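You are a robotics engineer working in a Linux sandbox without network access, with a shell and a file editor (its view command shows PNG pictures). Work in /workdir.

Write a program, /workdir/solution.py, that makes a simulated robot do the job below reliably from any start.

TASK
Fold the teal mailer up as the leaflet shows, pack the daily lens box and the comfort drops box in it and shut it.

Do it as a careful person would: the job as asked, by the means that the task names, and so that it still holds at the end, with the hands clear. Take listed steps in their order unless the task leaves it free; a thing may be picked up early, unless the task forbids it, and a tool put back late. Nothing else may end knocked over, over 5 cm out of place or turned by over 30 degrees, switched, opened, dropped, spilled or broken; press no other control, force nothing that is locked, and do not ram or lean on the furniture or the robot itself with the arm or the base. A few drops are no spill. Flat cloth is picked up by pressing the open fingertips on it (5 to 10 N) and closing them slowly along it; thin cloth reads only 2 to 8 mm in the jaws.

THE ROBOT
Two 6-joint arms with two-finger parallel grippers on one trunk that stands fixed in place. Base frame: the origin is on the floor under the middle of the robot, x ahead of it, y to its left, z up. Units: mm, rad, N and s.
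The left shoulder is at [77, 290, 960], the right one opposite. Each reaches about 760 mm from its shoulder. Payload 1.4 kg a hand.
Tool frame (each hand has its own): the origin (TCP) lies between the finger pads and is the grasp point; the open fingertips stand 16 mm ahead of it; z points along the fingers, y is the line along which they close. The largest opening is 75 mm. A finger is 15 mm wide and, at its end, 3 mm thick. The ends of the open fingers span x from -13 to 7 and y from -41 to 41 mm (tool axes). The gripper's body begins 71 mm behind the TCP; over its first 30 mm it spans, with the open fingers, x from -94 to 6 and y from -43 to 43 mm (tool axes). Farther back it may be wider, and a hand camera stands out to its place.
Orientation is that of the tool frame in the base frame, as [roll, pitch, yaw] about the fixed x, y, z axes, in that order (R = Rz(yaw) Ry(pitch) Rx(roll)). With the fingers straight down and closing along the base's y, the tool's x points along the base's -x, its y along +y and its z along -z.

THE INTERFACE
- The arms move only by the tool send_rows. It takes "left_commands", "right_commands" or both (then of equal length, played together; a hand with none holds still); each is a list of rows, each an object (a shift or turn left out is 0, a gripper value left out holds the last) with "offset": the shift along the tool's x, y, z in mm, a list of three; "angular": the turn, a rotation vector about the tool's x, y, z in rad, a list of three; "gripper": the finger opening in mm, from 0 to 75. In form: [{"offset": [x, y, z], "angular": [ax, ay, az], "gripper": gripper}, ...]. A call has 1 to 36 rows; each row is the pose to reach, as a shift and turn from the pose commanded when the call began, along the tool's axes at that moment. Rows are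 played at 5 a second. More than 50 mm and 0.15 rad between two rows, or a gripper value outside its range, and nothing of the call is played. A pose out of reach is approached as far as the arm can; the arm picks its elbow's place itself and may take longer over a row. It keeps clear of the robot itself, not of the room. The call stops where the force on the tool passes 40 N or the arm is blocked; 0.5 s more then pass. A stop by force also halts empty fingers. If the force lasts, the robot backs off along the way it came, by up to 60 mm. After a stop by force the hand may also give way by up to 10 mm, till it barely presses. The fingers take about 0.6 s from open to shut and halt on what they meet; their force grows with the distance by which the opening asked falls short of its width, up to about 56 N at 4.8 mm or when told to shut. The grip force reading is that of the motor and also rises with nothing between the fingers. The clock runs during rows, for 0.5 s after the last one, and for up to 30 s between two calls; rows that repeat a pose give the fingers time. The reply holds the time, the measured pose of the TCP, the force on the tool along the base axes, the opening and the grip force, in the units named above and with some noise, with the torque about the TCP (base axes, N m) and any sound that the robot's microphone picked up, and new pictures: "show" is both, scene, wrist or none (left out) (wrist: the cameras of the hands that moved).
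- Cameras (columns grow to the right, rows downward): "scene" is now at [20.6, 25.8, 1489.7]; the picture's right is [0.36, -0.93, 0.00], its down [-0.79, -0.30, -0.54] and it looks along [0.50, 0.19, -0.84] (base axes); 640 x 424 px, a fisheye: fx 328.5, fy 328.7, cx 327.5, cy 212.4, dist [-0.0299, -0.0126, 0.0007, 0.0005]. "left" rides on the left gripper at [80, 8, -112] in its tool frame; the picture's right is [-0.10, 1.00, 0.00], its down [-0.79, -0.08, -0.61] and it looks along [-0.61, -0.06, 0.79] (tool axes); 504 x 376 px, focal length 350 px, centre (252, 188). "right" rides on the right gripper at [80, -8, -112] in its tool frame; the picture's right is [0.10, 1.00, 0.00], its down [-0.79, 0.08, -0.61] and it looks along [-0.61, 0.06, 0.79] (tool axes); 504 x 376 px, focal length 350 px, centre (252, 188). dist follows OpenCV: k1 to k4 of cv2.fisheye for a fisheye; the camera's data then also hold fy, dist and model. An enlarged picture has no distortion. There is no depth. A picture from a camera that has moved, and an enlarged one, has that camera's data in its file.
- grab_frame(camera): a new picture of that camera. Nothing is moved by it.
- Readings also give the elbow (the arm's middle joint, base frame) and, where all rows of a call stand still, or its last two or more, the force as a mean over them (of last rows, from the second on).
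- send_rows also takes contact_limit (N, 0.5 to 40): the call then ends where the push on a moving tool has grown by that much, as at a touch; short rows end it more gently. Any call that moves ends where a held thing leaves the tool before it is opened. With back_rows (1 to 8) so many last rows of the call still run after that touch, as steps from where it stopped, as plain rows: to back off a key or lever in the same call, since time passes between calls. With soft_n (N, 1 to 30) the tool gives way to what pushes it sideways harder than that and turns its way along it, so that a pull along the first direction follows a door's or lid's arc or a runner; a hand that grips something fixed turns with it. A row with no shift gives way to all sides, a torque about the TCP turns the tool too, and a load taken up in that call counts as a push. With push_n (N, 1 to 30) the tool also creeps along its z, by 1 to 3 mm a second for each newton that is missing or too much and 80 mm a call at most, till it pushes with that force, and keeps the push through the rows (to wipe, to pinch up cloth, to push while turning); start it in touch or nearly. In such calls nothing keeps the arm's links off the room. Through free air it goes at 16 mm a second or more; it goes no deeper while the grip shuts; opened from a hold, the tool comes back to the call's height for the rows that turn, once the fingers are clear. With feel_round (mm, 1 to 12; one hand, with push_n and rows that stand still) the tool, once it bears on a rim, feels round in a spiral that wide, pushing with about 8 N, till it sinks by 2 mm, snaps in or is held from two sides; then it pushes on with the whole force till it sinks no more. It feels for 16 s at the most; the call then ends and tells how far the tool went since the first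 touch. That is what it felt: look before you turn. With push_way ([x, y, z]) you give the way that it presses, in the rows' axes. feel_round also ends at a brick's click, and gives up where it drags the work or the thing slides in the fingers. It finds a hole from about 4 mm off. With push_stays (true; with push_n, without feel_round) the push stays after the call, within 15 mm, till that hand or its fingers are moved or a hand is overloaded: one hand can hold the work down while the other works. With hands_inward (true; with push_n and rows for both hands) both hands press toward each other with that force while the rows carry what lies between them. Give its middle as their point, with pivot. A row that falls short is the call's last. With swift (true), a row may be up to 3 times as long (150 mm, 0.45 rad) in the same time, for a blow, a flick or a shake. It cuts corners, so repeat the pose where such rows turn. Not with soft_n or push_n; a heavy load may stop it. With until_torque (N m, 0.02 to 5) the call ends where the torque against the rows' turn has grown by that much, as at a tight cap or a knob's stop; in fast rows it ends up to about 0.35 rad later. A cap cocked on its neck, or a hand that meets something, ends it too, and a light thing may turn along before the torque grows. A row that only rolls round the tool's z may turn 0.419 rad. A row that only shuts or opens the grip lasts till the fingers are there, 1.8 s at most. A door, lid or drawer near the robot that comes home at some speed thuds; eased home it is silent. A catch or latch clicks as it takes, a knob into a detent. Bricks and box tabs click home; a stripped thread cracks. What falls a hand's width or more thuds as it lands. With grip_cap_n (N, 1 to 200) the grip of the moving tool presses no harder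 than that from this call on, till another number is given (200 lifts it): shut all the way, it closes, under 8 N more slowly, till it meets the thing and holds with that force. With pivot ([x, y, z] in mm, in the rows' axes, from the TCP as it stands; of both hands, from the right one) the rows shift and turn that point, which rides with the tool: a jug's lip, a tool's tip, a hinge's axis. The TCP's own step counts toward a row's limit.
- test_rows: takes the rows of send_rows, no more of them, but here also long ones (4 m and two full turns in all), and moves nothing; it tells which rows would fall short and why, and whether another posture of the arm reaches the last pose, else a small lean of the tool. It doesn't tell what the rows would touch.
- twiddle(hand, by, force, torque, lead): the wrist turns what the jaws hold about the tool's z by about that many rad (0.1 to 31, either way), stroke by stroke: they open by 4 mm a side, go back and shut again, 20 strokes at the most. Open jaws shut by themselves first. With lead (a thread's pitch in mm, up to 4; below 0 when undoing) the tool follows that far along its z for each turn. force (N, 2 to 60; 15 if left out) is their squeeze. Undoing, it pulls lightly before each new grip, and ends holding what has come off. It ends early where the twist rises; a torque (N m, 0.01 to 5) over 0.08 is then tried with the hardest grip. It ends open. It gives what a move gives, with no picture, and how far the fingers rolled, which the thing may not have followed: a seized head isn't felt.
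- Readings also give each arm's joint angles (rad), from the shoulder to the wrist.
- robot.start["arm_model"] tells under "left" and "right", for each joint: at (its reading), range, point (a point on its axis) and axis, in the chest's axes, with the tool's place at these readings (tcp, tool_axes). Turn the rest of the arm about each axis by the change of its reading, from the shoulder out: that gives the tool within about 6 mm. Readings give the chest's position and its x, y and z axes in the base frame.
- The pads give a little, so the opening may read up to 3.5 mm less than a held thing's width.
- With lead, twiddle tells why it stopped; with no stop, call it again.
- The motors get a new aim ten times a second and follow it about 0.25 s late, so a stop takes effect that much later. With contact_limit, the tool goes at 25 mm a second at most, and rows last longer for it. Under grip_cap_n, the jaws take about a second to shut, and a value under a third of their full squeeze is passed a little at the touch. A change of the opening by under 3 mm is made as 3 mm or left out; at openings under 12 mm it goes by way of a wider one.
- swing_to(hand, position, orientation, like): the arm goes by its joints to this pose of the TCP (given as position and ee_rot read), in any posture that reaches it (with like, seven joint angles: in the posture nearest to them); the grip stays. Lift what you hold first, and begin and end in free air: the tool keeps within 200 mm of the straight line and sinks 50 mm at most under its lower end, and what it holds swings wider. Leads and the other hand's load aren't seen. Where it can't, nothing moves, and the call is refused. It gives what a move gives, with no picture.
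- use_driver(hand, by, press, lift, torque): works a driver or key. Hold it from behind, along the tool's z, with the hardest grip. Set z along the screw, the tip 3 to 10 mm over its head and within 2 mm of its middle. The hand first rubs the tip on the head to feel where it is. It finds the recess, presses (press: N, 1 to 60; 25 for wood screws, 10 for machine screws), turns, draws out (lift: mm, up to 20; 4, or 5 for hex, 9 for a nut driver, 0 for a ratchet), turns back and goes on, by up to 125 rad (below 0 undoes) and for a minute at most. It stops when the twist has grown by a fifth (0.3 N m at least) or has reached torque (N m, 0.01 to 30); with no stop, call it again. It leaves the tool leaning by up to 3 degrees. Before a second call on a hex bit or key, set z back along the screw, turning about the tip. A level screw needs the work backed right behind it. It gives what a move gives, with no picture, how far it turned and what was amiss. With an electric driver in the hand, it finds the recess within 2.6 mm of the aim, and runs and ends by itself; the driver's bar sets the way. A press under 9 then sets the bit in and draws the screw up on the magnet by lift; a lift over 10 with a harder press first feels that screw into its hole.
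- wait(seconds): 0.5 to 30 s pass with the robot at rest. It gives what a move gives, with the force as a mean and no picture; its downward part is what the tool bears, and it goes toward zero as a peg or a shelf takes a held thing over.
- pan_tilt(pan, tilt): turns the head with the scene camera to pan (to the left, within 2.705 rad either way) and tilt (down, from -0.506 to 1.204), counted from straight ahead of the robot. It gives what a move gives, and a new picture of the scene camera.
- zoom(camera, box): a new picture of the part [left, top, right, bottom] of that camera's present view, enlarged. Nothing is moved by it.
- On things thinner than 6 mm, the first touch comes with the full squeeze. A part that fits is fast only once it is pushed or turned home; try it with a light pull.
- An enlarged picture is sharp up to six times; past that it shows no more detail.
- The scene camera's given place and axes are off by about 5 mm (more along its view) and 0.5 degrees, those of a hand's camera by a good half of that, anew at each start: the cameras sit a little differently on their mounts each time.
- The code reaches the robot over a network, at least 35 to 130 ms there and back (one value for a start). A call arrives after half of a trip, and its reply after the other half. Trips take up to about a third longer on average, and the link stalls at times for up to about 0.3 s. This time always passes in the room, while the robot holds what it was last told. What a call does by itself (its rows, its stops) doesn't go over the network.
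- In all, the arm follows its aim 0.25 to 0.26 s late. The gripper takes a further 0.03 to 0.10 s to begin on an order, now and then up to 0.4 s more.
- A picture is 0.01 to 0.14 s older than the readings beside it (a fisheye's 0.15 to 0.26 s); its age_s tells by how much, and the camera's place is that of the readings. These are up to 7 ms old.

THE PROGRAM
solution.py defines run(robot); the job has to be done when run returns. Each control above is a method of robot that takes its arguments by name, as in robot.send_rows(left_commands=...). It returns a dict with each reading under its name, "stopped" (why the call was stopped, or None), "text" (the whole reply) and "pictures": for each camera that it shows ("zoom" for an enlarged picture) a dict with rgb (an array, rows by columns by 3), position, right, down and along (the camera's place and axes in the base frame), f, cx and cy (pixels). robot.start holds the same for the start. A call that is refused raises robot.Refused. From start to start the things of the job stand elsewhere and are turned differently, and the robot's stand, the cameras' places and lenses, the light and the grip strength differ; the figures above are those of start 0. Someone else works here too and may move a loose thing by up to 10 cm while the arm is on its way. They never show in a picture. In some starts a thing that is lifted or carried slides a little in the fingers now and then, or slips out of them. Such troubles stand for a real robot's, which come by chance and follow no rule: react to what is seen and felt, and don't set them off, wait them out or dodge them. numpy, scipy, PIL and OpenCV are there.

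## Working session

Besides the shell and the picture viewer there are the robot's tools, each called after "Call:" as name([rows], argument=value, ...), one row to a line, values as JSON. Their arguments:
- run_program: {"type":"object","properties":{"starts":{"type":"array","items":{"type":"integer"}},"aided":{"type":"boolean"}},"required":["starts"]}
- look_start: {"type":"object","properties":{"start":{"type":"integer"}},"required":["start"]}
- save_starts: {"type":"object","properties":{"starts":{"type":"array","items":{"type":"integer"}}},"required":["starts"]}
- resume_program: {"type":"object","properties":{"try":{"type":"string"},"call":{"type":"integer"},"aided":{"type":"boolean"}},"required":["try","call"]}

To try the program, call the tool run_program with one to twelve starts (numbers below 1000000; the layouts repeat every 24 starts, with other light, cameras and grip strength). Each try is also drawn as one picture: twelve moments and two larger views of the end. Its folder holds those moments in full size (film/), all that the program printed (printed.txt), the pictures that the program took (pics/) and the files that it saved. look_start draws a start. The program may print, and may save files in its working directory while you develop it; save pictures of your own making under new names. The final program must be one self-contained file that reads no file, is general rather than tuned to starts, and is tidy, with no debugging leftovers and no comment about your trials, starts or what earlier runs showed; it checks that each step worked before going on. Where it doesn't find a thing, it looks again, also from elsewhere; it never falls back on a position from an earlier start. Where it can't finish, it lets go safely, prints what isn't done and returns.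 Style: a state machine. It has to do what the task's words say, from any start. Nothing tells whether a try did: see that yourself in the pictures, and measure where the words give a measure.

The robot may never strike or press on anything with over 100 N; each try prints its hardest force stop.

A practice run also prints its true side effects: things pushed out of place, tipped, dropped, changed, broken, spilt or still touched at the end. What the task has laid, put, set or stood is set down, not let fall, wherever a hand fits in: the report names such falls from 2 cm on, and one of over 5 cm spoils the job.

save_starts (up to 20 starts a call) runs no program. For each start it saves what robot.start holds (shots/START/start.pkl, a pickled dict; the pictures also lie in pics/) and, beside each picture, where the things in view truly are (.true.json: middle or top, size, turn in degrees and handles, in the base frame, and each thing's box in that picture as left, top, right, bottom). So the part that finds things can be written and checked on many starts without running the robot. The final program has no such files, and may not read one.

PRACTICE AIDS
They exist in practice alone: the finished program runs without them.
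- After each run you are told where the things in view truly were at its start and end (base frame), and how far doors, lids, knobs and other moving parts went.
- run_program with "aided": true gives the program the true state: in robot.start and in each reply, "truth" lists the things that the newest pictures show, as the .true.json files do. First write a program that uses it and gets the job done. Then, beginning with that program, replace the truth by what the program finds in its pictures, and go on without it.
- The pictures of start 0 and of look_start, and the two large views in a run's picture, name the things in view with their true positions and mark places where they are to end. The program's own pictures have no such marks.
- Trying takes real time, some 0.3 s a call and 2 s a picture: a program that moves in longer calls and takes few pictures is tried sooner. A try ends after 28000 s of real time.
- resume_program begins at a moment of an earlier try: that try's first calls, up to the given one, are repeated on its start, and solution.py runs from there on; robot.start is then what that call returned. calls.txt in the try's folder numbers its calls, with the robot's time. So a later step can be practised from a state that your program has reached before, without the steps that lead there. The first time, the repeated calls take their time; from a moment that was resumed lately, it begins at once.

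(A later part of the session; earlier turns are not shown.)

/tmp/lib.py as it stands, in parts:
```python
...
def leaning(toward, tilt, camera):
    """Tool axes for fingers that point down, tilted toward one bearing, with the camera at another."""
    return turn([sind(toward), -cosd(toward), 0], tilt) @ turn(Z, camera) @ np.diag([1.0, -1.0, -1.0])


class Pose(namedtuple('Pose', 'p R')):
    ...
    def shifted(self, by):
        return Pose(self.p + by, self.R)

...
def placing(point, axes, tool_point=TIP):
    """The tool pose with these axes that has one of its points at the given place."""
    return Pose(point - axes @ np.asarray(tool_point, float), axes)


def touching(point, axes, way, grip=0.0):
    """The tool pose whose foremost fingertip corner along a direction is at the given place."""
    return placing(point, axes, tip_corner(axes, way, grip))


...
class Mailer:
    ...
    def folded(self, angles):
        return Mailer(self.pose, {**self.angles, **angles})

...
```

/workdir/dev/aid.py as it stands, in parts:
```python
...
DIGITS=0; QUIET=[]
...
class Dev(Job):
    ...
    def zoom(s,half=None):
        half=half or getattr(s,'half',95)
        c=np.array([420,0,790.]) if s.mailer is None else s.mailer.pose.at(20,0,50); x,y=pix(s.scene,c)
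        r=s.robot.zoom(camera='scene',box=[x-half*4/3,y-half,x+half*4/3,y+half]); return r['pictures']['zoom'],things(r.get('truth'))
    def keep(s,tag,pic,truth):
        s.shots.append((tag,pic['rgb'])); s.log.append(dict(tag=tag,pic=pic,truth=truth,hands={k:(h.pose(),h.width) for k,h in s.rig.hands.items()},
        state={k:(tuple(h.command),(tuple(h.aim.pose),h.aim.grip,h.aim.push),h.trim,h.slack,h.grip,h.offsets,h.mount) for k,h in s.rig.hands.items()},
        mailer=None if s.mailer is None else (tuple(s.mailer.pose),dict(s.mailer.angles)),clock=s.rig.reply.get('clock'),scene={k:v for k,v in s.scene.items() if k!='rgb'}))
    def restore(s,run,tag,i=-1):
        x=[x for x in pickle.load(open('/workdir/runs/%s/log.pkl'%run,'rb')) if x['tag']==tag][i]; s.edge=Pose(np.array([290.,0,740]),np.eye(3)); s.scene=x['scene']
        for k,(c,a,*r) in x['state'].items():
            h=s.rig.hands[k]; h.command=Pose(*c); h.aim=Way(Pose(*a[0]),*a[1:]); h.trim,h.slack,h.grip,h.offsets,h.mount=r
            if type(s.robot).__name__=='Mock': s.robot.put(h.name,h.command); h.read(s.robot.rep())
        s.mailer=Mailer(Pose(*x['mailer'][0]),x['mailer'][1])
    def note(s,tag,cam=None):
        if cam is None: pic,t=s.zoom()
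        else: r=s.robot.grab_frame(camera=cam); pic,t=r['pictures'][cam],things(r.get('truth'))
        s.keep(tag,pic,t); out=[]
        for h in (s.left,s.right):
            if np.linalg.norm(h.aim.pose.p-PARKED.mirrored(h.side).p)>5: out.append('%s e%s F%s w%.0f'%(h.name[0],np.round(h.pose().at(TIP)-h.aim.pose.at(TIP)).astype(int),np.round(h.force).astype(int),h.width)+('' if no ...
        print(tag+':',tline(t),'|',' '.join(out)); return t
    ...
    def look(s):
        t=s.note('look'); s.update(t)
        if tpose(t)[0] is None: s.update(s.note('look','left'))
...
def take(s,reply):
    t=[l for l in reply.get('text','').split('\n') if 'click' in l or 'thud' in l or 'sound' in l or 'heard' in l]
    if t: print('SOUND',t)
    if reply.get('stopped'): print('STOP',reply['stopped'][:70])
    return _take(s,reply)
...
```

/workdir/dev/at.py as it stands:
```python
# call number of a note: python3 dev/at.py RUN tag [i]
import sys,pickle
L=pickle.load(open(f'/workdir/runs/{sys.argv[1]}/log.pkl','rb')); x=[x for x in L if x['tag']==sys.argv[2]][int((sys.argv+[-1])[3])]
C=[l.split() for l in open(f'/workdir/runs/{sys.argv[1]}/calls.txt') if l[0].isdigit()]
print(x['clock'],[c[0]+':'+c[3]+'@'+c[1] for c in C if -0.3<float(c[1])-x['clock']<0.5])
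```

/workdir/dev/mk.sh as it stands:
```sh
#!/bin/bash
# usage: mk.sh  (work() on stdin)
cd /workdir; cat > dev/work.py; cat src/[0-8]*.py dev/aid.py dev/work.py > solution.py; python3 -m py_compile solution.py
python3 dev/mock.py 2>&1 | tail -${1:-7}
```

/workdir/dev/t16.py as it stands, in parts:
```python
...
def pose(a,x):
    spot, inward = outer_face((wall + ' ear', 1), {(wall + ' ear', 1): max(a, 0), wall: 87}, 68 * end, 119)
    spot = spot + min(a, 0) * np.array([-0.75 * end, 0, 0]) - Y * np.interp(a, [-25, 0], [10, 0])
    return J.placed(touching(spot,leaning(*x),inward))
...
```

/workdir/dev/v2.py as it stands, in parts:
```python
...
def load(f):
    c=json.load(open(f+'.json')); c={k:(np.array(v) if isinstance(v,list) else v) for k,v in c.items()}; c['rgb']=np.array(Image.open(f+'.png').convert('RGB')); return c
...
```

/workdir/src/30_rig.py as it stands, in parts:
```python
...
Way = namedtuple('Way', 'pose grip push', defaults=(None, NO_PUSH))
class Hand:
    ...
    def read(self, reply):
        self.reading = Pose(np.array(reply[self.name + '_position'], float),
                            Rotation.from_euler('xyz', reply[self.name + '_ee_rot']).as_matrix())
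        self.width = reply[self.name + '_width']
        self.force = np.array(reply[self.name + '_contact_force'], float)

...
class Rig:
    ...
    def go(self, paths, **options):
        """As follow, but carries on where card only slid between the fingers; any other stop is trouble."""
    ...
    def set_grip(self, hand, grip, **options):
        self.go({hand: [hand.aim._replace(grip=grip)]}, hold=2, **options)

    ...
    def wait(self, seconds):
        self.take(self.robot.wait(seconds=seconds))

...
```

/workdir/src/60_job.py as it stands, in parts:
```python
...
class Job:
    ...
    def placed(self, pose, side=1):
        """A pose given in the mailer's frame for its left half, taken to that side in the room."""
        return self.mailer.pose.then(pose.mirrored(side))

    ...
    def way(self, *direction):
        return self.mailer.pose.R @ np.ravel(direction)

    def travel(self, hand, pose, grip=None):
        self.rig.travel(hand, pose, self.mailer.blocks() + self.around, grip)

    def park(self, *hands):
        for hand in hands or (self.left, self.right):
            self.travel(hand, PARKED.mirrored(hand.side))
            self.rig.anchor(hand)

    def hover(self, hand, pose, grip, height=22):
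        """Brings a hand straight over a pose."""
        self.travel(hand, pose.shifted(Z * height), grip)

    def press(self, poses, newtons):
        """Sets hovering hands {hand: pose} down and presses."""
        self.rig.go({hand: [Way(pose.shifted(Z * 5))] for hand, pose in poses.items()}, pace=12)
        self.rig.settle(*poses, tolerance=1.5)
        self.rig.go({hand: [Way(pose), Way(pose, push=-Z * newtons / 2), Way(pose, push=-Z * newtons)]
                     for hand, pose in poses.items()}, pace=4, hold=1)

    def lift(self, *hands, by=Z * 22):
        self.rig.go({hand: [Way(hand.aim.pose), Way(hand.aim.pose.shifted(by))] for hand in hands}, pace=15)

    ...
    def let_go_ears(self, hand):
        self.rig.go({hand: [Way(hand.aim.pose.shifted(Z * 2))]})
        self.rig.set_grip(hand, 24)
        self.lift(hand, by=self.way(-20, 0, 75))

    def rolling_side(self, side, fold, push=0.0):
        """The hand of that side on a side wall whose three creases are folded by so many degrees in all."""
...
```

View /workdir/runs/039_start0/sheet.png

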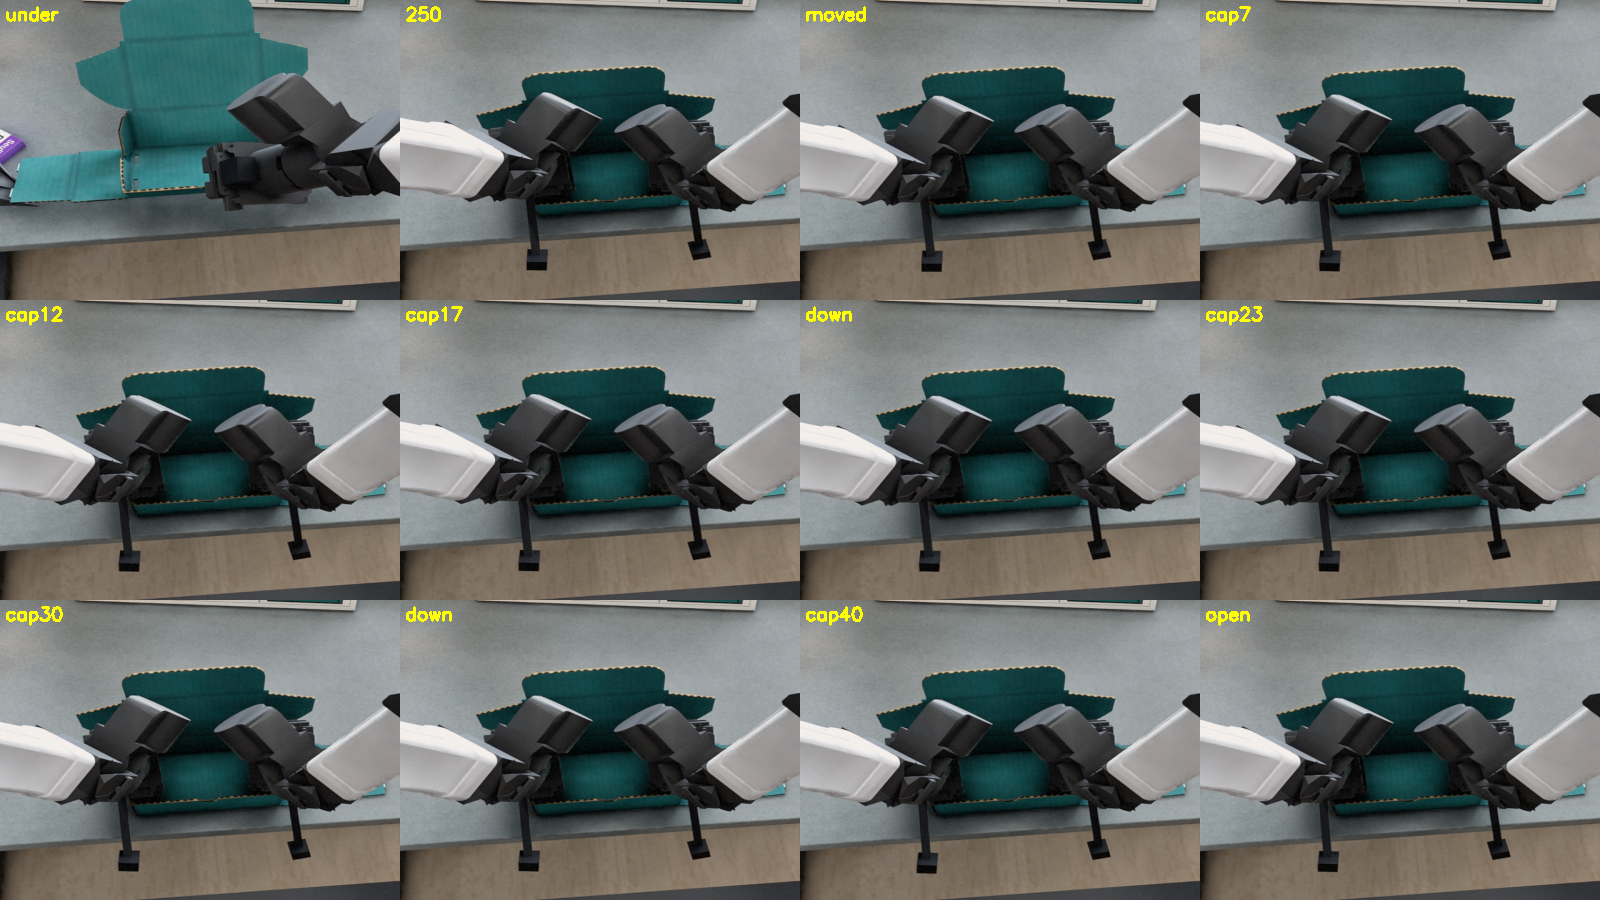

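```bash
cd /workdir; ls runs/039_start0 runs/039_start0/film | head -40; grep -ril -E "click|thud" runs/*/*.txt | head; head -5 runs/039_start0/calls.txt; python3 - <<'E'
import pickle
s=pickle.load(open('shots/0/start.pkl','rb'))
print(s.keys()); print(s['text'][:1500])
L=pickle.load(open('runs/039_start0/log.pkl','rb'))
for t in L[-1]['truth']: print({k:v for k,v in t.items() if k not in('box',)})
E
```

```text
runs/039_start0:
calls.txt
film
film.png
log.pkl
pics
printed.txt
sheet.png
solution.py

runs/039_start0/film:
00_383s.png
01_387s.png
02_387s.png
03_408s.png
04_408s.png
05_430s.png
06_430s.png
07_454s.png
08_454s.png
09_478s.png
10_478s.png
11_483s.png
1 1.3 s swing_to
2 2.1 s swing_to
3 3.5 s pan_tilt
4 3.6 s zoom
5 3.8 s test_rows
dict_keys(['stopped', 'text', 'clock', 'left_position', 'left_ee_rot', 'left_contact_force', 'left_moment', 'left_width', 'left_grasp_force', 'left_joint angles', 'left_elbow', 'right_position', 'right_ee_rot', 'right_contact_force', 'right_moment', 'right_width', 'right_grasp_force', 'right_joint angles', 'right_elbow', 'chest position', 'chest axes', 'head pan, tilt', 'pictures', 'arm_model'])
clock: 0.0
left_position: [311.8, 118.4, 1002.8]
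left_ee_rot: [-3.131, 0.002, 3.132]
left_contact_force: [0.6, 0.2, -0.1]
left_moment: [0.0, 0.0, 0.0]
left_width: 75.0
left_grasp_force: 0.1
left_joint angles: [0.548, 0.29, 0.0, 1.401, 1.443, 1.562, 0.538]
left_elbow: [141.0, 250.0, 1212.9]
right_position: [302.1, -554.8, 953.9]
right_ee_rot: [-3.129, 0.0, 3.133]
right_contact_force: [0.0, 0.0, 0.5]
right_moment: [0.01, -0.03, 0.0]
right_width: 75.0
right_grasp_force: 0.0
right_joint angles: [-0.724, 0.426, 0.0, 1.408, 1.299, 1.581, -0.716]
right_elbow: [156.9, -386.0, 1200.1]
chest position: [0.0, -0.1, 960.0]
chest axes: [[1.0, 0.0, 0.0], [0.0, 1.0, 0.0], [0.0, 0.0, 1.0]]
head pan, tilt: [0.37, 1.002]
{'name': 'teal mailer', 'centre': [383.0, -8.0, 742.0], 'size': [176.0, 108.0, 3.0], 'yaw': -89.0, 'tilt': 0, 'foot_top_z': [740.0, 743.0]}
{'name': 'daily lens box', 'centre': [450.0, 282.0, 750.0], 'size': [108.0, 52.0, 20.0], 'yaw': 140.0, 'tilt': 0, 'foot_top_z': [740.0, 760.0]}
{'name': 'teal mailer inside', 'top': [387.0, -8.0, 743.0], 'size': [132.0, 81.0], 'yaw': -89.0}
{'name': 'comfort drops box', 'centre': [468.0, -362.0, 749.0], 'size': [90.0, 45.0, 19.0], 'yaw': -164.0, 'tilt': 0, 'foot_top_z': [740.0, 759.0]}
{'name': 'teal mailer left outer wall', 'centre': [382.0, 80.0, 773.0], 'moves': 'turns', 'axis': [1.0, 0.01, 0.0], 'pivot': [382.0, 80.0, 742.0], 'now': 89.9, 'shut_open': [90.0, 0.0]}
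{'name': 'teal mailer left inner wall', 'centre': [382.0, 73.0, 776.0], 'handles': [[382.0, 72.0, 752.0]], 'moves': 'turns', 'axis': [1.0, 0.01, 0.0], 'pivot': [382.0, 73.0, 807.0], 'now': 106.3, 'shut_open': [90.0, 0.0]}
{'name': 'teal mailer left front ear', 'centre': [348.0, 76.0, 774.0], 'handles': [[366.0, 77.0, 773.0]], 'moves': 'turns', 'axis': [0.12, 0.0, -0.99], 'pivot': [324.0, 76.0, 774.0], 'now': 89.5, 'shut_open': [90.0, 0.0]}
{'name': 'teal mailer right back ear', 'centre': [413.0, -93.0, 771.0], 'handles': [[395.0, -93.0, 767.0]], 'moves': 'turns', 'axis': [0.02, 0.0, -1.0], 'pivot': [437.0, -93.0, 774.0], 'now': 90.7, 'shut_open': [90.0, 0.0]}
{'name': 'teal mailer right front ear', 'centre': [350.0, -93.0, 774.0], 'handles': [[368.0, -93.0, 773.0]], 'moves': 'turns', 'axis': [-0.12, 0.0, 0.99], 'pivot': [326.0, -94.0, 774.0], 'now': 90.8, 'shut_open': [90.0, 0.0]}
{'name': 'teal mailer left wall top', 'centre': [382.0, 77.0, 806.0], 'moves': 'turns', 'axis': [1.0, 0.01, 0.0], 'pivot': [382.0, 80.0, 805.0], 'now': 72.8, 'shut_open': [90.0, 0.0]}
{'name': 'teal mailer right outer wall', 'centre': [384.0, -128.0, 742.0], 'moves': 'turns', 'axis': [-1.0, -0.01, 0.0], 'pivot': [384.0, -97.0, 741.0], 'now': 0.2, 'shut_open': [90.0, 0.0]}
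{'name': 'teal mailer left back ear', 'centre': [411.0, 77.0, 771.0], 'handles': [[393.0, 77.0, 767.0]], 'moves': 'turns', 'axis': [-0.02, 0.0, 1.0], 'pivot': [435.0, 77.0, 774.0], 'now': 89.5, 'shut_open': [90.0, 0.0]}
{'name': 'teal mailer right wall top', 'centre': [385.0, -163.0, 742.0], 'moves': 'turns', 'axis': [-1.0, -0.01, 0.0], 'pivot': [384.0, -160.0, 742.0], 'now': -0.2, 'shut_open': [90.0, 0.0]}
{'name': 'teal mailer front wall', 'centre': [325.0, -9.0, 773.0], 'moves': 'turns', 'axis': [-0.01, 1.0, 0.0], 'pivot': [329.0, -9.0, 742.0], 'now': 83.0, 'shut_open': [90.0, 0.0]}
{'name': 'teal mailer back wall', 'centre': [436.0, -8.0, 773.0], 'moves': 'turns', 'axis': [0.01, -1.0, 0.0], 'pivot': [437.0, -8.0, 742.0], 'now': 91.3, 'shut_open': [90.0, 0.0]}
{'name': 'teal mailer right inner wall', 'centre': [385.0, -198.0, 742.0], 'handles': [[385.0, -221.0, 742.0]], 'moves': 'turns', 'axis': [-1.0, -0.01, 0.0], 'pivot': [385.0, -167.0, 742.0], 'now': 0.2, 'shut_open': [90.0, 0.0]}
```

```bash
cd /workdir; cp solution.py /tmp/sol_039.py; cat > solution.py <<'E'
import time
def run(robot):
    t=time.time()
    r=robot.wait(seconds=20)
    print(round(t), round(time.time()))
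E
python3 dev/at.py 039_start0 250; python3 dev/at.py 039_start0 open
```

```text
454.0 ['462:send_rows@454.0', '463:zoom@454.1', '464:test_rows@454.2']
482.5 ['502:send_rows@482.5', '503:zoom@482.6']
```

Call:
run_program(starts=[1,2,3,4,5,6], aided=true)

```text
start 1: the program ran to its end; ended at 21 s after 1 calls; force stops 0; side effects: none; picture: runs/040_start1/film.png
truly, at the start (base frame, mm): teal mailer middle [483.0, -112.0, 741.0], turned -118.0 degrees; daily lens box middle [498.0, 208.0, 750.0], turned 85.0 degrees; teal mailer inside top [487.0, -114.0, 743.0], turned -118.0 degrees; comfort drops box middle [438.0, -487.0, 749.0], turned -11.0 degrees; teal mailer right front ear middle [358.0, -169.0, 741.0], turned to -0.0 degrees (shut 90.0, open 0.0); teal mailer right wall top middle [411.0, -249.0, 741.0], turned to 0.0 degrees (shut 90.0, open 0.0); teal mailer right inner wall middle [395.0, -279.0, 741.0], turned to 0.0 degrees (shut 90.0, open 0.0); teal mailer right outer wall middle [427.0, -218.0, 741.0], turned to -0.0 degrees (shut 90.0, open 0.0); teal mailer front wall middle [408.0, -72.0, 741.0], turned to 0.0 degrees (shut 90.0, open 0.0); teal mailer right back ear middle [507.0, -247.0, 741.0], turned to 0.0 degrees (shut 90.0, open 0.0); teal mailer back wall middle [559.0, -152.0, 741.0], turned to -0.0 degrees (shut 90.0, open 0.0); teal mailer right lid wing middle [586.0, -280.0, 741.0], turned to 0.0 degrees (shut 90.0, open 0.0); teal mailer left front ear middle [460.0, 23.0, 741.0], turned to -0.0 degrees (shut 90.0, open 0.0); teal mailer left outer wall middle [539.0, -6.0, 741.0], turned to -0.0 degrees (shut 90.0, open 0.0); teal mailer lid middle [633.0, -191.0, 741.0], turned to -0.0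 degrees (shut 90.0, open 0.0); orange t-shirt middle [652.0, 337.0, 768.0], its own corners (two of the hem, then the upper outer ends) [[589.0, 355.0, 742.0], [618.0, 268.0, 742.0], [648.0, 241.0, 741.0], [608.0, 419.0, 741.0]], the middle of its top edge [752.0, 316.0, 742.0], 20% lying open
truly, at the end (base frame, mm): teal mailer middle [483.0, -112.0, 741.0], turned -118.0 degrees; daily lens box middle [498.0, 208.0, 750.0], turned 85.0 degrees; teal mailer inside top [487.0, -114.0, 743.0], turned -118.0 degrees; comfort drops box middle [438.0, -487.0, 749.0], turned -11.0 degrees; teal mailer right front ear middle [358.0, -169.0, 741.0], turned to -0.0 degrees (shut 90.0, open 0.0); teal mailer right wall top middle [411.0, -249.0, 741.0], turned to 0.0 degrees (shut 90.0, open 0.0); teal mailer right inner wall middle [395.0, -279.0, 741.0], turned to 0.0 degrees (shut 90.0, open 0.0); teal mailer right outer wall middle [427.0, -218.0, 741.0], turned to -0.0 degrees (shut 90.0, open 0.0); teal mailer front wall middle [408.0, -72.0, 741.0], turned to 0.0 degrees (shut 90.0, open 0.0); teal mailer right back ear middle [507.0, -247.0, 741.0], turned to 0.0 degrees (shut 90.0, open 0.0); teal mailer back wall middle [559.0, -152.0, 741.0], turned to -0.0 degrees (shut 90.0, open 0.0); teal mailer right lid wing middle [586.0, -280.0, 741.0], turned to 0.0 degrees (shut 90.0, open 0.0); teal mailer left front ear middle [460.0, 23.0, 741.0], turned to -0.0 degrees (shut 90.0, open 0.0); teal mailer left outer wall middle [539.0, -6.0, 741.0], turned to -0.0 degrees (shut 90.0, open 0.0); teal mailer lid middle [633.0, -191.0, 741.0], turned to -0.0 degrees (shut 90.0, open 0.0); orange t-shirt middle [652.0, 337.0, 768.0], its own corners (two of the hem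, then the upper outer ends) [[589.0, 355.0, 742.0], [618.0, 268.0, 742.0], [648.0, 241.0, 741.0], [608.0, 419.0, 741.0]], the middle of its top edge [752.0, 316.0, 742.0], 20% lying open
truly, parts that move: teal mailer right front ear turns from 90 (shut) to 0 (open) degrees: -0 at the start, -0 to -0 on the way, -0 at the end; teal mailer right wall top turns from 90 (shut) to 0 (open) degrees: 0 at the start, 0 to 0 on the way, 0 at the end; teal mailer right inner wall turns from 90 (shut) to 0 (open) degrees: 0 at the start, 0 to 0 on the way, 0 at the end; teal mailer right outer wall turns from 90 (shut) to 0 (open) degrees: -0 at the start, -0 to -0 on the way, -0 at the end; teal mailer front wall turns from 90 (shut) to 0 (open) degrees: 0 at the start, 0 to 0 on the way, 0 at the end; teal mailer right back ear turns from 90 (shut) to 0 (open) degrees: 0 at the start, 0 to 0 on the way, 0 at the end; teal mailer back wall turns from 90 (shut) to 0 (open) degrees: -0 at the start, -0 to -0 on the way, -0 at the end; teal mailer right lid wing turns from 90 (shut) to 0 (open) degrees: 0 at the start, 0 to 0 on the way, 0 at the end
1798599886 1798599900

start 2: the program ran to its end; ended at 21 s after 1 calls; force stops 0; side effects: none; picture: runs/040_start2/film.png
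truly, at the start (base frame, mm): teal mailer middle [457.0, 23.0, 741.0], turned -94.0 degrees; daily lens box middle [405.0, 359.0, 750.0], turned 152.0 degrees; teal mailer inside top [461.0, 22.0, 743.0], turned -94.0 degrees; comfort drops box middle [406.0, -357.0, 749.0], turned 90.0 degrees; teal mailer left front ear middle [380.0, 137.0, 741.0], turned to -0.0 degrees (shut 90.0, open 0.0); teal mailer front wall middle [372.0, 28.0, 741.0], turned to 0.0 degrees (shut 90.0, open 0.0); teal mailer left outer wall middle [465.0, 142.0, 741.0], turned to -0.0 degrees (shut 90.0, open 0.0); teal mailer left wall top middle [467.0, 177.0, 741.0], turned to 0.0 degrees (shut 90.0, open 0.0); teal mailer left inner wall middle [470.0, 211.0, 741.0], turned to 0.0 degrees (shut 90.0, open 0.0); teal mailer right front ear middle [366.0, -80.0, 741.0], turned to -0.0 degrees (shut 90.0, open 0.0); teal mailer left back ear middle [548.0, 125.0, 741.0], turned to 0.0 degrees (shut 90.0, open 0.0); teal mailer back wall middle [542.0, 17.0, 741.0], turned to -0.0 degrees (shut 90.0, open 0.0); teal mailer right outer wall middle [449.0, -97.0, 741.0], turned to -0.0 degrees (shut 90.0, open 0.0); teal mailer right wall top middle [446.0, -132.0, 741.0], turned to 0.0 degrees (shut 90.0, open 0.0); teal mailer right inner wall middle [444.0, -166.0, 741.0], turned to 0.0 degrees (shut 90.0, open 0.0); teal mailer left lid wing middle [633.0, 111.0, 741.0], turned to 0.0 degrees (shut 90.0, open 0.0)
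truly, at the end (base frame, mm): teal mailer middle [457.0, 23.0, 741.0], turned -94.0 degrees; daily lens box middle [405.0, 359.0, 750.0], turned 152.0 degrees; teal mailer inside top [461.0, 22.0, 743.0], turned -94.0 degrees; comfort drops box middle [406.0, -357.0, 749.0], turned 90.0 degrees; teal mailer left front ear middle [380.0, 137.0, 741.0], turned to -0.0 degrees (shut 90.0, open 0.0); teal mailer front wall middle [372.0, 28.0, 741.0], turned to 0.0 degrees (shut 90.0, open 0.0); teal mailer left outer wall middle [465.0, 142.0, 741.0], turned to -0.0 degrees (shut 90.0, open 0.0); teal mailer left wall top middle [467.0, 177.0, 741.0], turned to 0.0 degrees (shut 90.0, open 0.0); teal mailer left inner wall middle [470.0, 211.0, 741.0], turned to 0.0 degrees (shut 90.0, open 0.0); teal mailer right front ear middle [366.0, -80.0, 741.0], turned to -0.0 degrees (shut 90.0, open 0.0); teal mailer left back ear middle [548.0, 125.0, 741.0], turned to 0.0 degrees (shut 90.0, open 0.0); teal mailer back wall middle [542.0, 17.0, 741.0], turned to -0.0 degrees (shut 90.0, open 0.0); teal mailer right outer wall middle [449.0, -97.0, 741.0], turned to -0.0 degrees (shut 90.0, open 0.0); teal mailer right wall top middle [446.0, -132.0, 741.0], turned to 0.0 degrees (shut 90.0, open 0.0); teal mailer right inner wall middle [444.0, -166.0, 741.0], turned to 0.0 degrees (shut 90.0, open 0.0); teal mailer left lid wing middle [633.0, 111.0, 741.0], turned to 0.0 degrees (shut 90.0, open 0.0)
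truly, parts that move: teal mailer left front ear turns from 90 (shut) to 0 (open) degrees: -0 at the start, -0 to -0 on the way, -0 at the end; teal mailer front wall turns from 90 (shut) to 0 (open) degrees: 0 at the start, 0 to 0 on the way, 0 at the end; teal mailer left outer wall turns from 90 (shut) to 0 (open) degrees: -0 at the start, -0 to -0 on the way, -0 at the end; teal mailer left wall top turns from 90 (shut) to 0 (open) degrees: 0 at the start, 0 to 0 on the way, 0 at the end; teal mailer left inner wall turns from 90 (shut) to 0 (open) degrees: 0 at the start, 0 to 0 on the way, 0 at the end; teal mailer right front ear turns from 90 (shut) to 0 (open) degrees: -0 at the start, -0 to -0 on the way, -0 at the end; teal mailer left back ear turns from 90 (shut) to 0 (open) degrees: 0 at the start, 0 to 0 on the way, 0 at the end; teal mailer back wall turns from 90 (shut) to 0 (open) degrees: -0 at the start, -0 to -0 on the way, -0 at the end
1798599886 1798599901

start 3: the program ran to its end; ended at 21 s after 1 calls; force stops 0; side effects: none; picture: runs/040_start3/film.png
truly, at the start (base frame, mm): teal mailer middle [421.0, -84.0, 741.0], turned -86.0 degrees; daily lens box middle [383.0, 257.0, 750.0], turned -1.0 degrees; teal mailer inside top [425.0, -84.0, 743.0], turned -86.0 degrees; comfort drops box middle [427.0, -413.0, 749.0], turned 107.0 degrees; teal mailer right front ear middle [344.0, -198.0, 741.0], turned to -0.0 degrees (shut 90.0, open 0.0); teal mailer right outer wall middle [429.0, -204.0, 741.0], turned to -0.0 degrees (shut 90.0, open 0.0); teal mailer right wall top middle [431.0, -239.0, 741.0], turned to 0.0 degrees (shut 90.0, open 0.0); teal mailer left inner wall middle [409.0, 104.0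, 741.0], turned to 0.0 degrees (shut 90.0, open 0.0); teal mailer right inner wall middle [434.0, -273.0, 741.0], turned to 0.0 degrees (shut 90.0, open 0.0); teal mailer left front ear middle [330.0, 19.0, 741.0], turned to -0.0 degrees (shut 90.0, open 0.0); teal mailer left wall top middle [411.0, 70.0, 741.0], turned to 0.0 degrees (shut 90.0, open 0.0); teal mailer left outer wall middle [413.0, 35.0, 741.0], turned to -0.0 degrees (shut 90.0, open 0.0); teal mailer front wall middle [336.0, -90.0, 741.0], turned to 0.0 degrees (shut 90.0, open 0.0); teal mailer right back ear middle [512.0, -187.0, 741.0], turned to 0.0 degrees (shut 90.0, open 0.0); teal mailer left back ear middle [498.0, 30.0, 741.0], turned to 0.0 degrees (shut 90.0, open 0.0); teal mailer back wall middle [507.0, -79.0, 741.0], turned to -0.0 degrees (shut 90.0, open 0.0)
truly, at the end (base frame, mm): teal mailer middle [421.0, -84.0, 741.0], turned -86.0 degrees; daily lens box middle [383.0, 257.0, 750.0], turned -1.0 degrees; teal mailer inside top [425.0, -84.0, 743.0], turned -86.0 degrees; comfort drops box middle [427.0, -413.0, 749.0], turned 107.0 degrees; teal mailer right front ear middle [344.0, -198.0, 741.0], turned to -0.0 degrees (shut 90.0, open 0.0); teal mailer right outer wall middle [429.0, -204.0, 741.0], turned to -0.0 degrees (shut 90.0, open 0.0); teal mailer right wall top middle [431.0, -239.0, 741.0], turned to 0.0 degrees (shut 90.0, open 0.0); teal mailer left inner wall middle [409.0, 104.0, 741.0], turned to 0.0 degrees (shut 90.0, open 0.0); teal mailer right inner wall middle [434.0, -273.0, 741.0], turned to 0.0 degrees (shut 90.0, open 0.0); teal mailer left front ear middle [330.0, 19.0, 741.0], turned to -0.0 degrees (shut 90.0, open 0.0); teal mailer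 left wall top middle [411.0, 70.0, 741.0], turned to 0.0 degrees (shut 90.0, open 0.0); teal mailer left outer wall middle [413.0, 35.0, 741.0], turned to -0.0 degrees (shut 90.0, open 0.0); teal mailer front wall middle [336.0, -90.0, 741.0], turned to 0.0 degrees (shut 90.0, open 0.0); teal mailer right back ear middle [512.0, -187.0, 741.0], turned to 0.0 degrees (shut 90.0, open 0.0); teal mailer left back ear middle [498.0, 30.0, 741.0], turned to 0.0 degrees (shut 90.0, open 0.0); teal mailer back wall middle [507.0, -79.0, 741.0], turned to -0.0 degrees (shut 90.0, open 0.0)
truly, parts that move: teal mailer right front ear turns from 90 (shut) to 0 (open) degrees: -0 at the start, -0 to -0 on the way, -0 at the end; teal mailer right outer wall turns from 90 (shut) to 0 (open) degrees: -0 at the start, -0 to -0 on the way, -0 at the end; teal mailer right wall top turns from 90 (shut) to 0 (open) degrees: 0 at the start, 0 to 0 on the way, 0 at the end; teal mailer left inner wall turns from 90 (shut) to 0 (open) degrees: 0 at the start, 0 to 0 on the way, 0 at the end; teal mailer right inner wall turns from 90 (shut) to 0 (open) degrees: 0 at the start, 0 to 0 on the way, 0 at the end; teal mailer left front ear turns from 90 (shut) to 0 (open) degrees: -0 at the start, -0 to -0 on the way, -0 at the end; teal mailer left wall top turns from 90 (shut) to 0 (open) degrees: 0 at the start, 0 to 0 on the way, 0 at the end; teal mailer left outer wall turns from 90 (shut) to 0 (open) degrees: -0 at the start, -0 to -0 on the way, -0 at the end
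1798599868 1798599883

start 4: the program ran to its end; ended at 21 s after 1 calls; force stops 0; side effects: none; picture: runs/040_start4/film.png
truly, at the start (base frame, mm): teal mailer middle [429.0, -5.0, 741.0], turned -88.0 degrees; daily lens box middle [433.0, 316.0, 750.0], turned 20.0 degrees; teal mailer inside top [433.0, -5.0, 743.0], turned -88.0 degrees; comfort drops box middle [380.0, -301.0, 749.0], turned 22.0 degrees; teal mailer left front ear middle [342.0, 101.0, 741.0], turned to -0.0 degrees (shut 90.0, open 0.0); teal mailer left wall top middle [425.0, 149.0, 741.0], turned to 0.0 degrees (shut 90.0, open 0.0); teal mailer left outer wall middle [426.0, 114.0, 741.0], turned to -0.0 degrees (shut 90.0, open 0.0); teal mailer left inner wall middle [424.0, 184.0, 741.0], turned to 0.0 degrees (shut 90.0, open 0.0); teal mailer front wall middle [344.0, -8.0, 741.0], turned to 0.0 degrees (shut 90.0, open 0.0); teal mailer right front ear middle [348.0, -117.0, 741.0], turned to -0.0 degrees (shut 90.0, open 0.0); teal mailer right outer wall middle [432.0, -125.0, 741.0], turned to -0.0 degrees (shut 90.0, open 0.0); teal mailer right wall top middle [433.0, -160.0, 741.0], turned to 0.0 degrees (shut 90.0, open 0.0); teal mailer right inner wall middle [434.0, -195.0, 741.0], turned to 0.0 degrees (shut 90.0, open 0.0); teal mailer left back ear middle [510.0, 106.0, 741.0], turned to 0.0 degrees (shut 90.0, open 0.0); teal mailer back wall middle [515.0, -3.0, 741.0], turned to -0.0 degrees (shut 90.0, open 0.0); teal mailer right back ear middle [516.0, -112.0, 741.0], turned to 0.0 degrees (shut 90.0, open 0.0)
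truly, at the end (base frame, mm): teal mailer middle [429.0, -5.0, 741.0], turned -88.0 degrees; daily lens box middle [433.0, 316.0, 750.0], turned 20.0 degrees; teal mailer inside top [433.0, -5.0, 743.0], turned -88.0 degrees; comfort drops box middle [380.0, -301.0, 749.0], turned 22.0 degrees; teal mailer left front ear middle [342.0, 101.0, 741.0], turned to -0.0 degrees (shut 90.0, open 0.0); teal mailer left wall top middle [425.0, 149.0, 741.0], turned to 0.0 degrees (shut 90.0, open 0.0); teal mailer left outer wall middle [426.0, 114.0, 741.0], turned to -0.0 degrees (shut 90.0, open 0.0); teal mailer left inner wall middle [424.0, 184.0, 741.0], turned to 0.0 degrees (shut 90.0, open 0.0); teal mailer front wall middle [344.0, -8.0, 741.0], turned to 0.0 degrees (shut 90.0, open 0.0); teal mailer right front ear middle [348.0, -117.0, 741.0], turned to -0.0 degrees (shut 90.0, open 0.0); teal mailer right outer wall middle [432.0, -125.0, 741.0], turned to -0.0 degrees (shut 90.0, open 0.0); teal mailer right wall top middle [433.0, -160.0, 741.0], turned to 0.0 degrees (shut 90.0, open 0.0); teal mailer right inner wall middle [434.0, -195.0, 741.0], turned to 0.0 degrees (shut 90.0, open 0.0); teal mailer left back ear middle [510.0, 106.0, 741.0], turned to 0.0 degrees (shut 90.0, open 0.0); teal mailer back wall middle [515.0, -3.0, 741.0], turned to -0.0 degrees (shut 90.0, open 0.0); teal mailer right back ear middle [516.0, -112.0, 741.0], turned to 0.0 degrees (shut 90.0, open 0.0)
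truly, parts that move: teal mailer left front ear turns from 90 (shut) to 0 (open) degrees: -0 at the start, -0 to -0 on the way, -0 at the end; teal mailer left wall top turns from 90 (shut) to 0 (open) degrees: 0 at the start, 0 to 0 on the way, 0 at the end; teal mailer left outer wall turns from 90 (shut) to 0 (open) degrees: -0 at the start, -0 to -0 on the way, -0 at the end; teal mailer left inner wall turns from 90 (shut) to 0 (open) degrees: 0 at the start, 0 to 0 on the way, 0 at the end; teal mailer front wall turns from 90 (shut) to 0 (open) degrees: 0 at the start, 0 to 0 on the way, 0 at the end; teal mailer right front ear turns from 90 (shut) to 0 (open) degrees: -0 at the start, -0 to -0 on the way, -0 at the end; teal mailer right outer wall turns from 90 (shut) to 0 (open) degrees: -0 at the start, -0 to -0 on the way, -0 at the end; teal mailer right wall top turns from 90 (shut) to 0 (open) degrees: 0 at the start, 0 to 0 on the way, 0 at the end
1798599867 1798599883

start 5: the program ran to its end; ended at 21 s after 1 calls; force stops 0; side effects: none; picture: runs/040_start5/film.png
truly, at the start (base frame, mm): teal mailer middle [431.0, 53.0, 741.0], turned -85.0 degrees; daily lens box middle [380.0, 353.0, 750.0], turned 109.0 degrees; teal mailer inside top [435.0, 53.0, 743.0], turned -85.0 degrees; comfort drops box middle [424.0, -321.0, 749.0], turned -175.0 degrees; teal mailer right front ear middle [358.0, -63.0, 741.0], turned to -0.0 degrees (shut 90.0, open 0.0); teal mailer left front ear middle [338.0, 154.0, 741.0], turned to -0.0 degrees (shut 90.0, open 0.0); teal mailer right wall top middle [445.0, -101.0, 741.0], turned to 0.0 degrees (shut 90.0, open 0.0); teal mailer right outer wall middle [442.0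, -66.0, 741.0], turned to -0.0 degrees (shut 90.0, open 0.0); teal mailer right inner wall middle [449.0, -135.0, 741.0], turned to 0.0 degrees (shut 90.0, open 0.0); teal mailer front wall middle [347.0, 45.0, 741.0], turned to 0.0 degrees (shut 90.0, open 0.0); teal mailer left outer wall middle [421.0, 173.0, 741.0], turned to -0.0 degrees (shut 90.0, open 0.0); teal mailer left wall top middle [417.0, 207.0, 741.0], turned to 0.0 degrees (shut 90.0, open 0.0); teal mailer left inner wall middle [414.0, 241.0, 741.0], turned to 0.0 degrees (shut 90.0, open 0.0); teal mailer right back ear middle [525.0, -48.0, 741.0], turned to 0.0 degrees (shut 90.0, open 0.0); teal mailer left back ear middle [505.0, 169.0, 741.0], turned to 0.0 degrees (shut 90.0, open 0.0); teal mailer back wall middle [517.0, 61.0, 741.0], turned to -0.0 degrees (shut 90.0, open 0.0)
truly, at the end (base frame, mm): teal mailer middle [431.0, 53.0, 741.0], turned -85.0 degrees; daily lens box middle [380.0, 353.0, 750.0], turned 109.0 degrees; teal mailer inside top [435.0, 53.0, 743.0], turned -85.0 degrees; comfort drops box middle [424.0, -321.0, 749.0], turned -175.0 degrees; teal mailer right front ear middle [358.0, -63.0, 741.0], turned to -0.0 degrees (shut 90.0, open 0.0); teal mailer left front ear middle [338.0, 154.0, 741.0], turned to -0.0 degrees (shut 90.0, open 0.0); teal mailer right wall top middle [445.0, -101.0, 741.0], turned to 0.0 degrees (shut 90.0, open 0.0); teal mailer right outer wall middle [442.0, -66.0, 741.0], turned to -0.0 degrees (shut 90.0, open 0.0); teal mailer right inner wall middle [449.0, -135.0, 741.0], turned to 0.0 degrees (shut 90.0, open 0.0); teal mailer front wall middle [347.0, 45.0, 741.0], turned to 0.0 degrees (shut 90.0, open 0.0); teal mailer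 left outer wall middle [421.0, 173.0, 741.0], turned to -0.0 degrees (shut 90.0, open 0.0); teal mailer left wall top middle [417.0, 207.0, 741.0], turned to 0.0 degrees (shut 90.0, open 0.0); teal mailer left inner wall middle [414.0, 241.0, 741.0], turned to 0.0 degrees (shut 90.0, open 0.0); teal mailer right back ear middle [525.0, -48.0, 741.0], turned to 0.0 degrees (shut 90.0, open 0.0); teal mailer left back ear middle [505.0, 169.0, 741.0], turned to 0.0 degrees (shut 90.0, open 0.0); teal mailer back wall middle [517.0, 61.0, 741.0], turned to -0.0 degrees (shut 90.0, open 0.0)
truly, parts that move: teal mailer right front ear turns from 90 (shut) to 0 (open) degrees: -0 at the start, -0 to -0 on the way, -0 at the end; teal mailer left front ear turns from 90 (shut) to 0 (open) degrees: -0 at the start, -0 to -0 on the way, -0 at the end; teal mailer right wall top turns from 90 (shut) to 0 (open) degrees: 0 at the start, 0 to 0 on the way, 0 at the end; teal mailer right outer wall turns from 90 (shut) to 0 (open) degrees: -0 at the start, -0 to -0 on the way, -0 at the end; teal mailer right inner wall turns from 90 (shut) to 0 (open) degrees: 0 at the start, 0 to 0 on the way, 0 at the end; teal mailer front wall turns from 90 (shut) to 0 (open) degrees: 0 at the start, 0 to 0 on the way, 0 at the end; teal mailer left outer wall turns from 90 (shut) to 0 (open) degrees: -0 at the start, -0 to -0 on the way, -0 at the end; teal mailer left wall top turns from 90 (shut) to 0 (open) degrees: 0 at the start, 0 to 0 on the way, 0 at the end
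1798599865 1798599880

start 6: the program ran to its end; ended at 21 s after 1 calls; force stops 0; side effects: none; picture: runs/040_start6/film.png
truly, at the start (base frame, mm): teal mailer middle [476.0, 39.0, 741.0], turned -75.0 degrees; daily lens box middle [433.0, 411.0, 750.0], turned 13.0 degrees; teal mailer inside top [480.0, 40.0, 743.0], turned -75.0 degrees; comfort drops box middle [473.0, -291.0, 749.0], turned -51.0 degrees; teal mailer left inner wall middle [427.0, 221.0, 741.0], turned to 0.0 degrees (shut 90.0, open 0.0); teal mailer left wall top middle [435.0, 188.0, 741.0], turned to 0.0 degrees (shut 90.0, open 0.0); teal mailer left outer wall middle [445.0, 155.0, 741.0], turned to -0.0 degrees (shut 90.0, open 0.0); teal mailer left front ear middle [366.0, 122.0, 741.0], turned to -0.0 degrees (shut 90.0, open 0.0); teal mailer right front ear middle [423.0, -88.0, 741.0], turned to -0.0 degrees (shut 90.0, open 0.0); teal mailer front wall middle [393.0, 17.0, 741.0], turned to 0.0 degrees (shut 90.0, open 0.0); teal mailer left back ear middle [529.0, 166.0, 741.0], turned to 0.0 degrees (shut 90.0, open 0.0); teal mailer right outer wall middle [507.0, -77.0, 741.0], turned to -0.0 degrees (shut 90.0, open 0.0); teal mailer right wall top middle [516.0, -111.0, 741.0], turned to 0.0 degrees (shut 90.0, open 0.0); teal mailer right inner wall middle [525.0, -144.0, 741.0], turned to 0.0 degrees (shut 90.0, open 0.0); teal mailer back wall middle [558.0, 61.0, 741.0], turned to -0.0 degrees (shut 90.0, open 0.0); teal mailer left lid wing middle [613.0, 180.0, 741.0], turned to 0.0 degrees (shut 90.0, open 0.0)
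truly, at the end (base frame, mm): teal mailer middle [476.0, 39.0, 741.0], turned -75.0 degrees; daily lens box middle [433.0, 411.0, 750.0], turned 13.0 degrees; teal mailer inside top [480.0, 40.0, 743.0], turned -75.0 degrees; comfort drops box middle [473.0, -291.0, 749.0], turned -51.0 degrees; teal mailer left inner wall middle [427.0, 221.0, 741.0], turned to 0.0 degrees (shut 90.0, open 0.0); teal mailer left wall top middle [435.0, 188.0, 741.0], turned to 0.0 degrees (shut 90.0, open 0.0); teal mailer left outer wall middle [445.0, 155.0, 741.0], turned to -0.0 degrees (shut 90.0, open 0.0); teal mailer left front ear middle [366.0, 122.0, 741.0], turned to -0.0 degrees (shut 90.0, open 0.0); teal mailer right front ear middle [423.0, -88.0, 741.0], turned to -0.0 degrees (shut 90.0, open 0.0); teal mailer front wall middle [393.0, 17.0, 741.0], turned to 0.0 degrees (shut 90.0, open 0.0); teal mailer left back ear middle [529.0, 166.0, 741.0], turned to 0.0 degrees (shut 90.0, open 0.0); teal mailer right outer wall middle [507.0, -77.0, 741.0], turned to -0.0 degrees (shut 90.0, open 0.0); teal mailer right wall top middle [516.0, -111.0, 741.0], turned to 0.0 degrees (shut 90.0, open 0.0); teal mailer right inner wall middle [525.0, -144.0, 741.0], turned to 0.0 degrees (shut 90.0, open 0.0); teal mailer back wall middle [558.0, 61.0, 741.0], turned to -0.0 degrees (shut 90.0, open 0.0); teal mailer left lid wing middle [613.0, 180.0, 741.0], turned to 0.0 degrees (shut 90.0, open 0.0)
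truly, parts that move: teal mailer left inner wall turns from 90 (shut) to 0 (open) degrees: 0 at the start, 0 to 0 on the way, 0 at the end; teal mailer left wall top turns from 90 (shut) to 0 (open) degrees: 0 at the start, 0 to 0 on the way, 0 at the end; teal mailer left outer wall turns from 90 (shut) to 0 (open) degrees: -0 at the start, -0 to -0 on the way, -0 at the end; teal mailer left front ear turns from 90 (shut) to 0 (open) degrees: -0 at the start, -0 to -0 on the way, -0 at the end; teal mailer right front ear turns from 90 (shut) to 0 (open) degrees: -0 at the start, -0 to -0 on the way, -0 at the end; teal mailer front wall turns from 90 (shut) to 0 (open) degrees: 0 at the start, 0 to 0 on the way, 0 at the end; teal mailer left back ear turns from 90 (shut) to 0 (open) degrees: 0 at the start, 0 to 0 on the way, 0 at the end; teal mailer right outer wall turns from 90 (shut) to 0 (open) degrees: -0 at the start, -0 to -0 on the way, -0 at the end
1798599868 1798599883
```

```bash
cd /workdir; tail -n 3 runs/04*/printed.txt; ls -l --time-style=full-iso runs | tail -7
```

```text
==> runs/040_start1/printed.txt <==
1798599886 1798599900

==> runs/040_start2/printed.txt <==
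1798599886 1798599901

==> runs/040_start3/printed.txt <==
1798599868 1798599883

==> runs/040_start4/printed.txt <==
1798599867 1798599883

==> runs/040_start5/printed.txt <==
1798599865 1798599880

==> runs/040_start6/printed.txt <==
1798599868 1798599883
drwxr-xr-x 4 agent agent 4096 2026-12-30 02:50:50.145500813 +0000 039_start0
drwxr-xr-x 4 agent agent 4096 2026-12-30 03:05:05.093532061 +0000 040_start1
drwxr-xr-x 4 agent agent 4096 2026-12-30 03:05:06.113532098 +0000 040_start2
drwxr-xr-x 4 agent agent 4096 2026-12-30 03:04:48.377531450 +0000 040_start3
drwxr-xr-x 4 agent agent 4096 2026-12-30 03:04:49.132977090 +0000 040_start4
drwxr-xr-x 4 agent agent 4096 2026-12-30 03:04:46.325531375 +0000 040_start5
drwxr-xr-x 4 agent agent 4096 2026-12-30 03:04:48.225531444 +0000 040_start6
```

```bash
cd /workdir; python3 - <<'E'
import re
s=open('dev/aid.py').read()
s=s.replace("t=[l for l in reply.get('text','').split('\\n') if 'click' in l or 'thud' in l or 'sound' in l or 'heard' in l]",
"t=[l[:150] for l in reply.get('text','').split('\\n') if l.strip() and not l.startswith(('left_','right_','clock','chest','head pan','stopped'))]")
open('dev/aid.py','w').write(s)
E
dev/mk.sh <<'E'
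MOCK=((380,0),0,{'back':70,'front':70}); DIGITS=1; QUIET=['ear','wing']
def work(d):
    d.restore('039_start0','250'); d.half=70; self=d; side=1; rig=d.rig; worker,holder=d.left,d.right
    rig.go({worker:[Way(self.rolling_side(side,270).pose,worker.grip)]},pace=3); self.note('moved')
    for cap in (25,40,200):
        rig.set_grip(worker,0,grip_cap_n=cap); rig.wait(1); self.note('cap%d'%cap)
        print(rig.reply['left_grasp_force'])
    up=worker.aim
    rig.go({worker:[Way(up.pose.shifted(-Z*5),0,-Z*12)]},pace=1.5,hold=2); self.note('down')
    rig.go({worker:[Way(up.pose,0)]}); self.note('up')
    rig.set_grip(worker,30,grip_cap_n=200); self.note('open')
    self.lift(worker, by=self.way(-40, 0, 65)); self.look()
    self.mailer = self.mailer.folded({(name, side): 90 for name in ('outer', 'top', 'inner')})
    top=self.placed(touching(np.array([-5,84.5,66.]),leaning(0,25,150),-Z))
    self.hover(worker,top,0,15); self.note('over')
    self.press({worker:top},14); self.note('p14')
    rig.go({worker:[Way(top,0,-Z*24)]},hold=2); self.note('p24')
    self.lift(worker); self.note('off')
    self.park(worker)
    self.let_go_ears(holder); self.look()
    self.travel(holder,self.placed(placing(np.array([-10,-10,95.]),leaning(70,30,200)),1),75); self.note('w','right')
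    r=d.robot.zoom(camera='right',box=[126,60,378,250]); d.keep('wz',r['pictures']['zoom'],[])
    self.park(holder); self.note('parked')
E
```

```text
mock ok 67 calls 32 s; cpu 1.0
```

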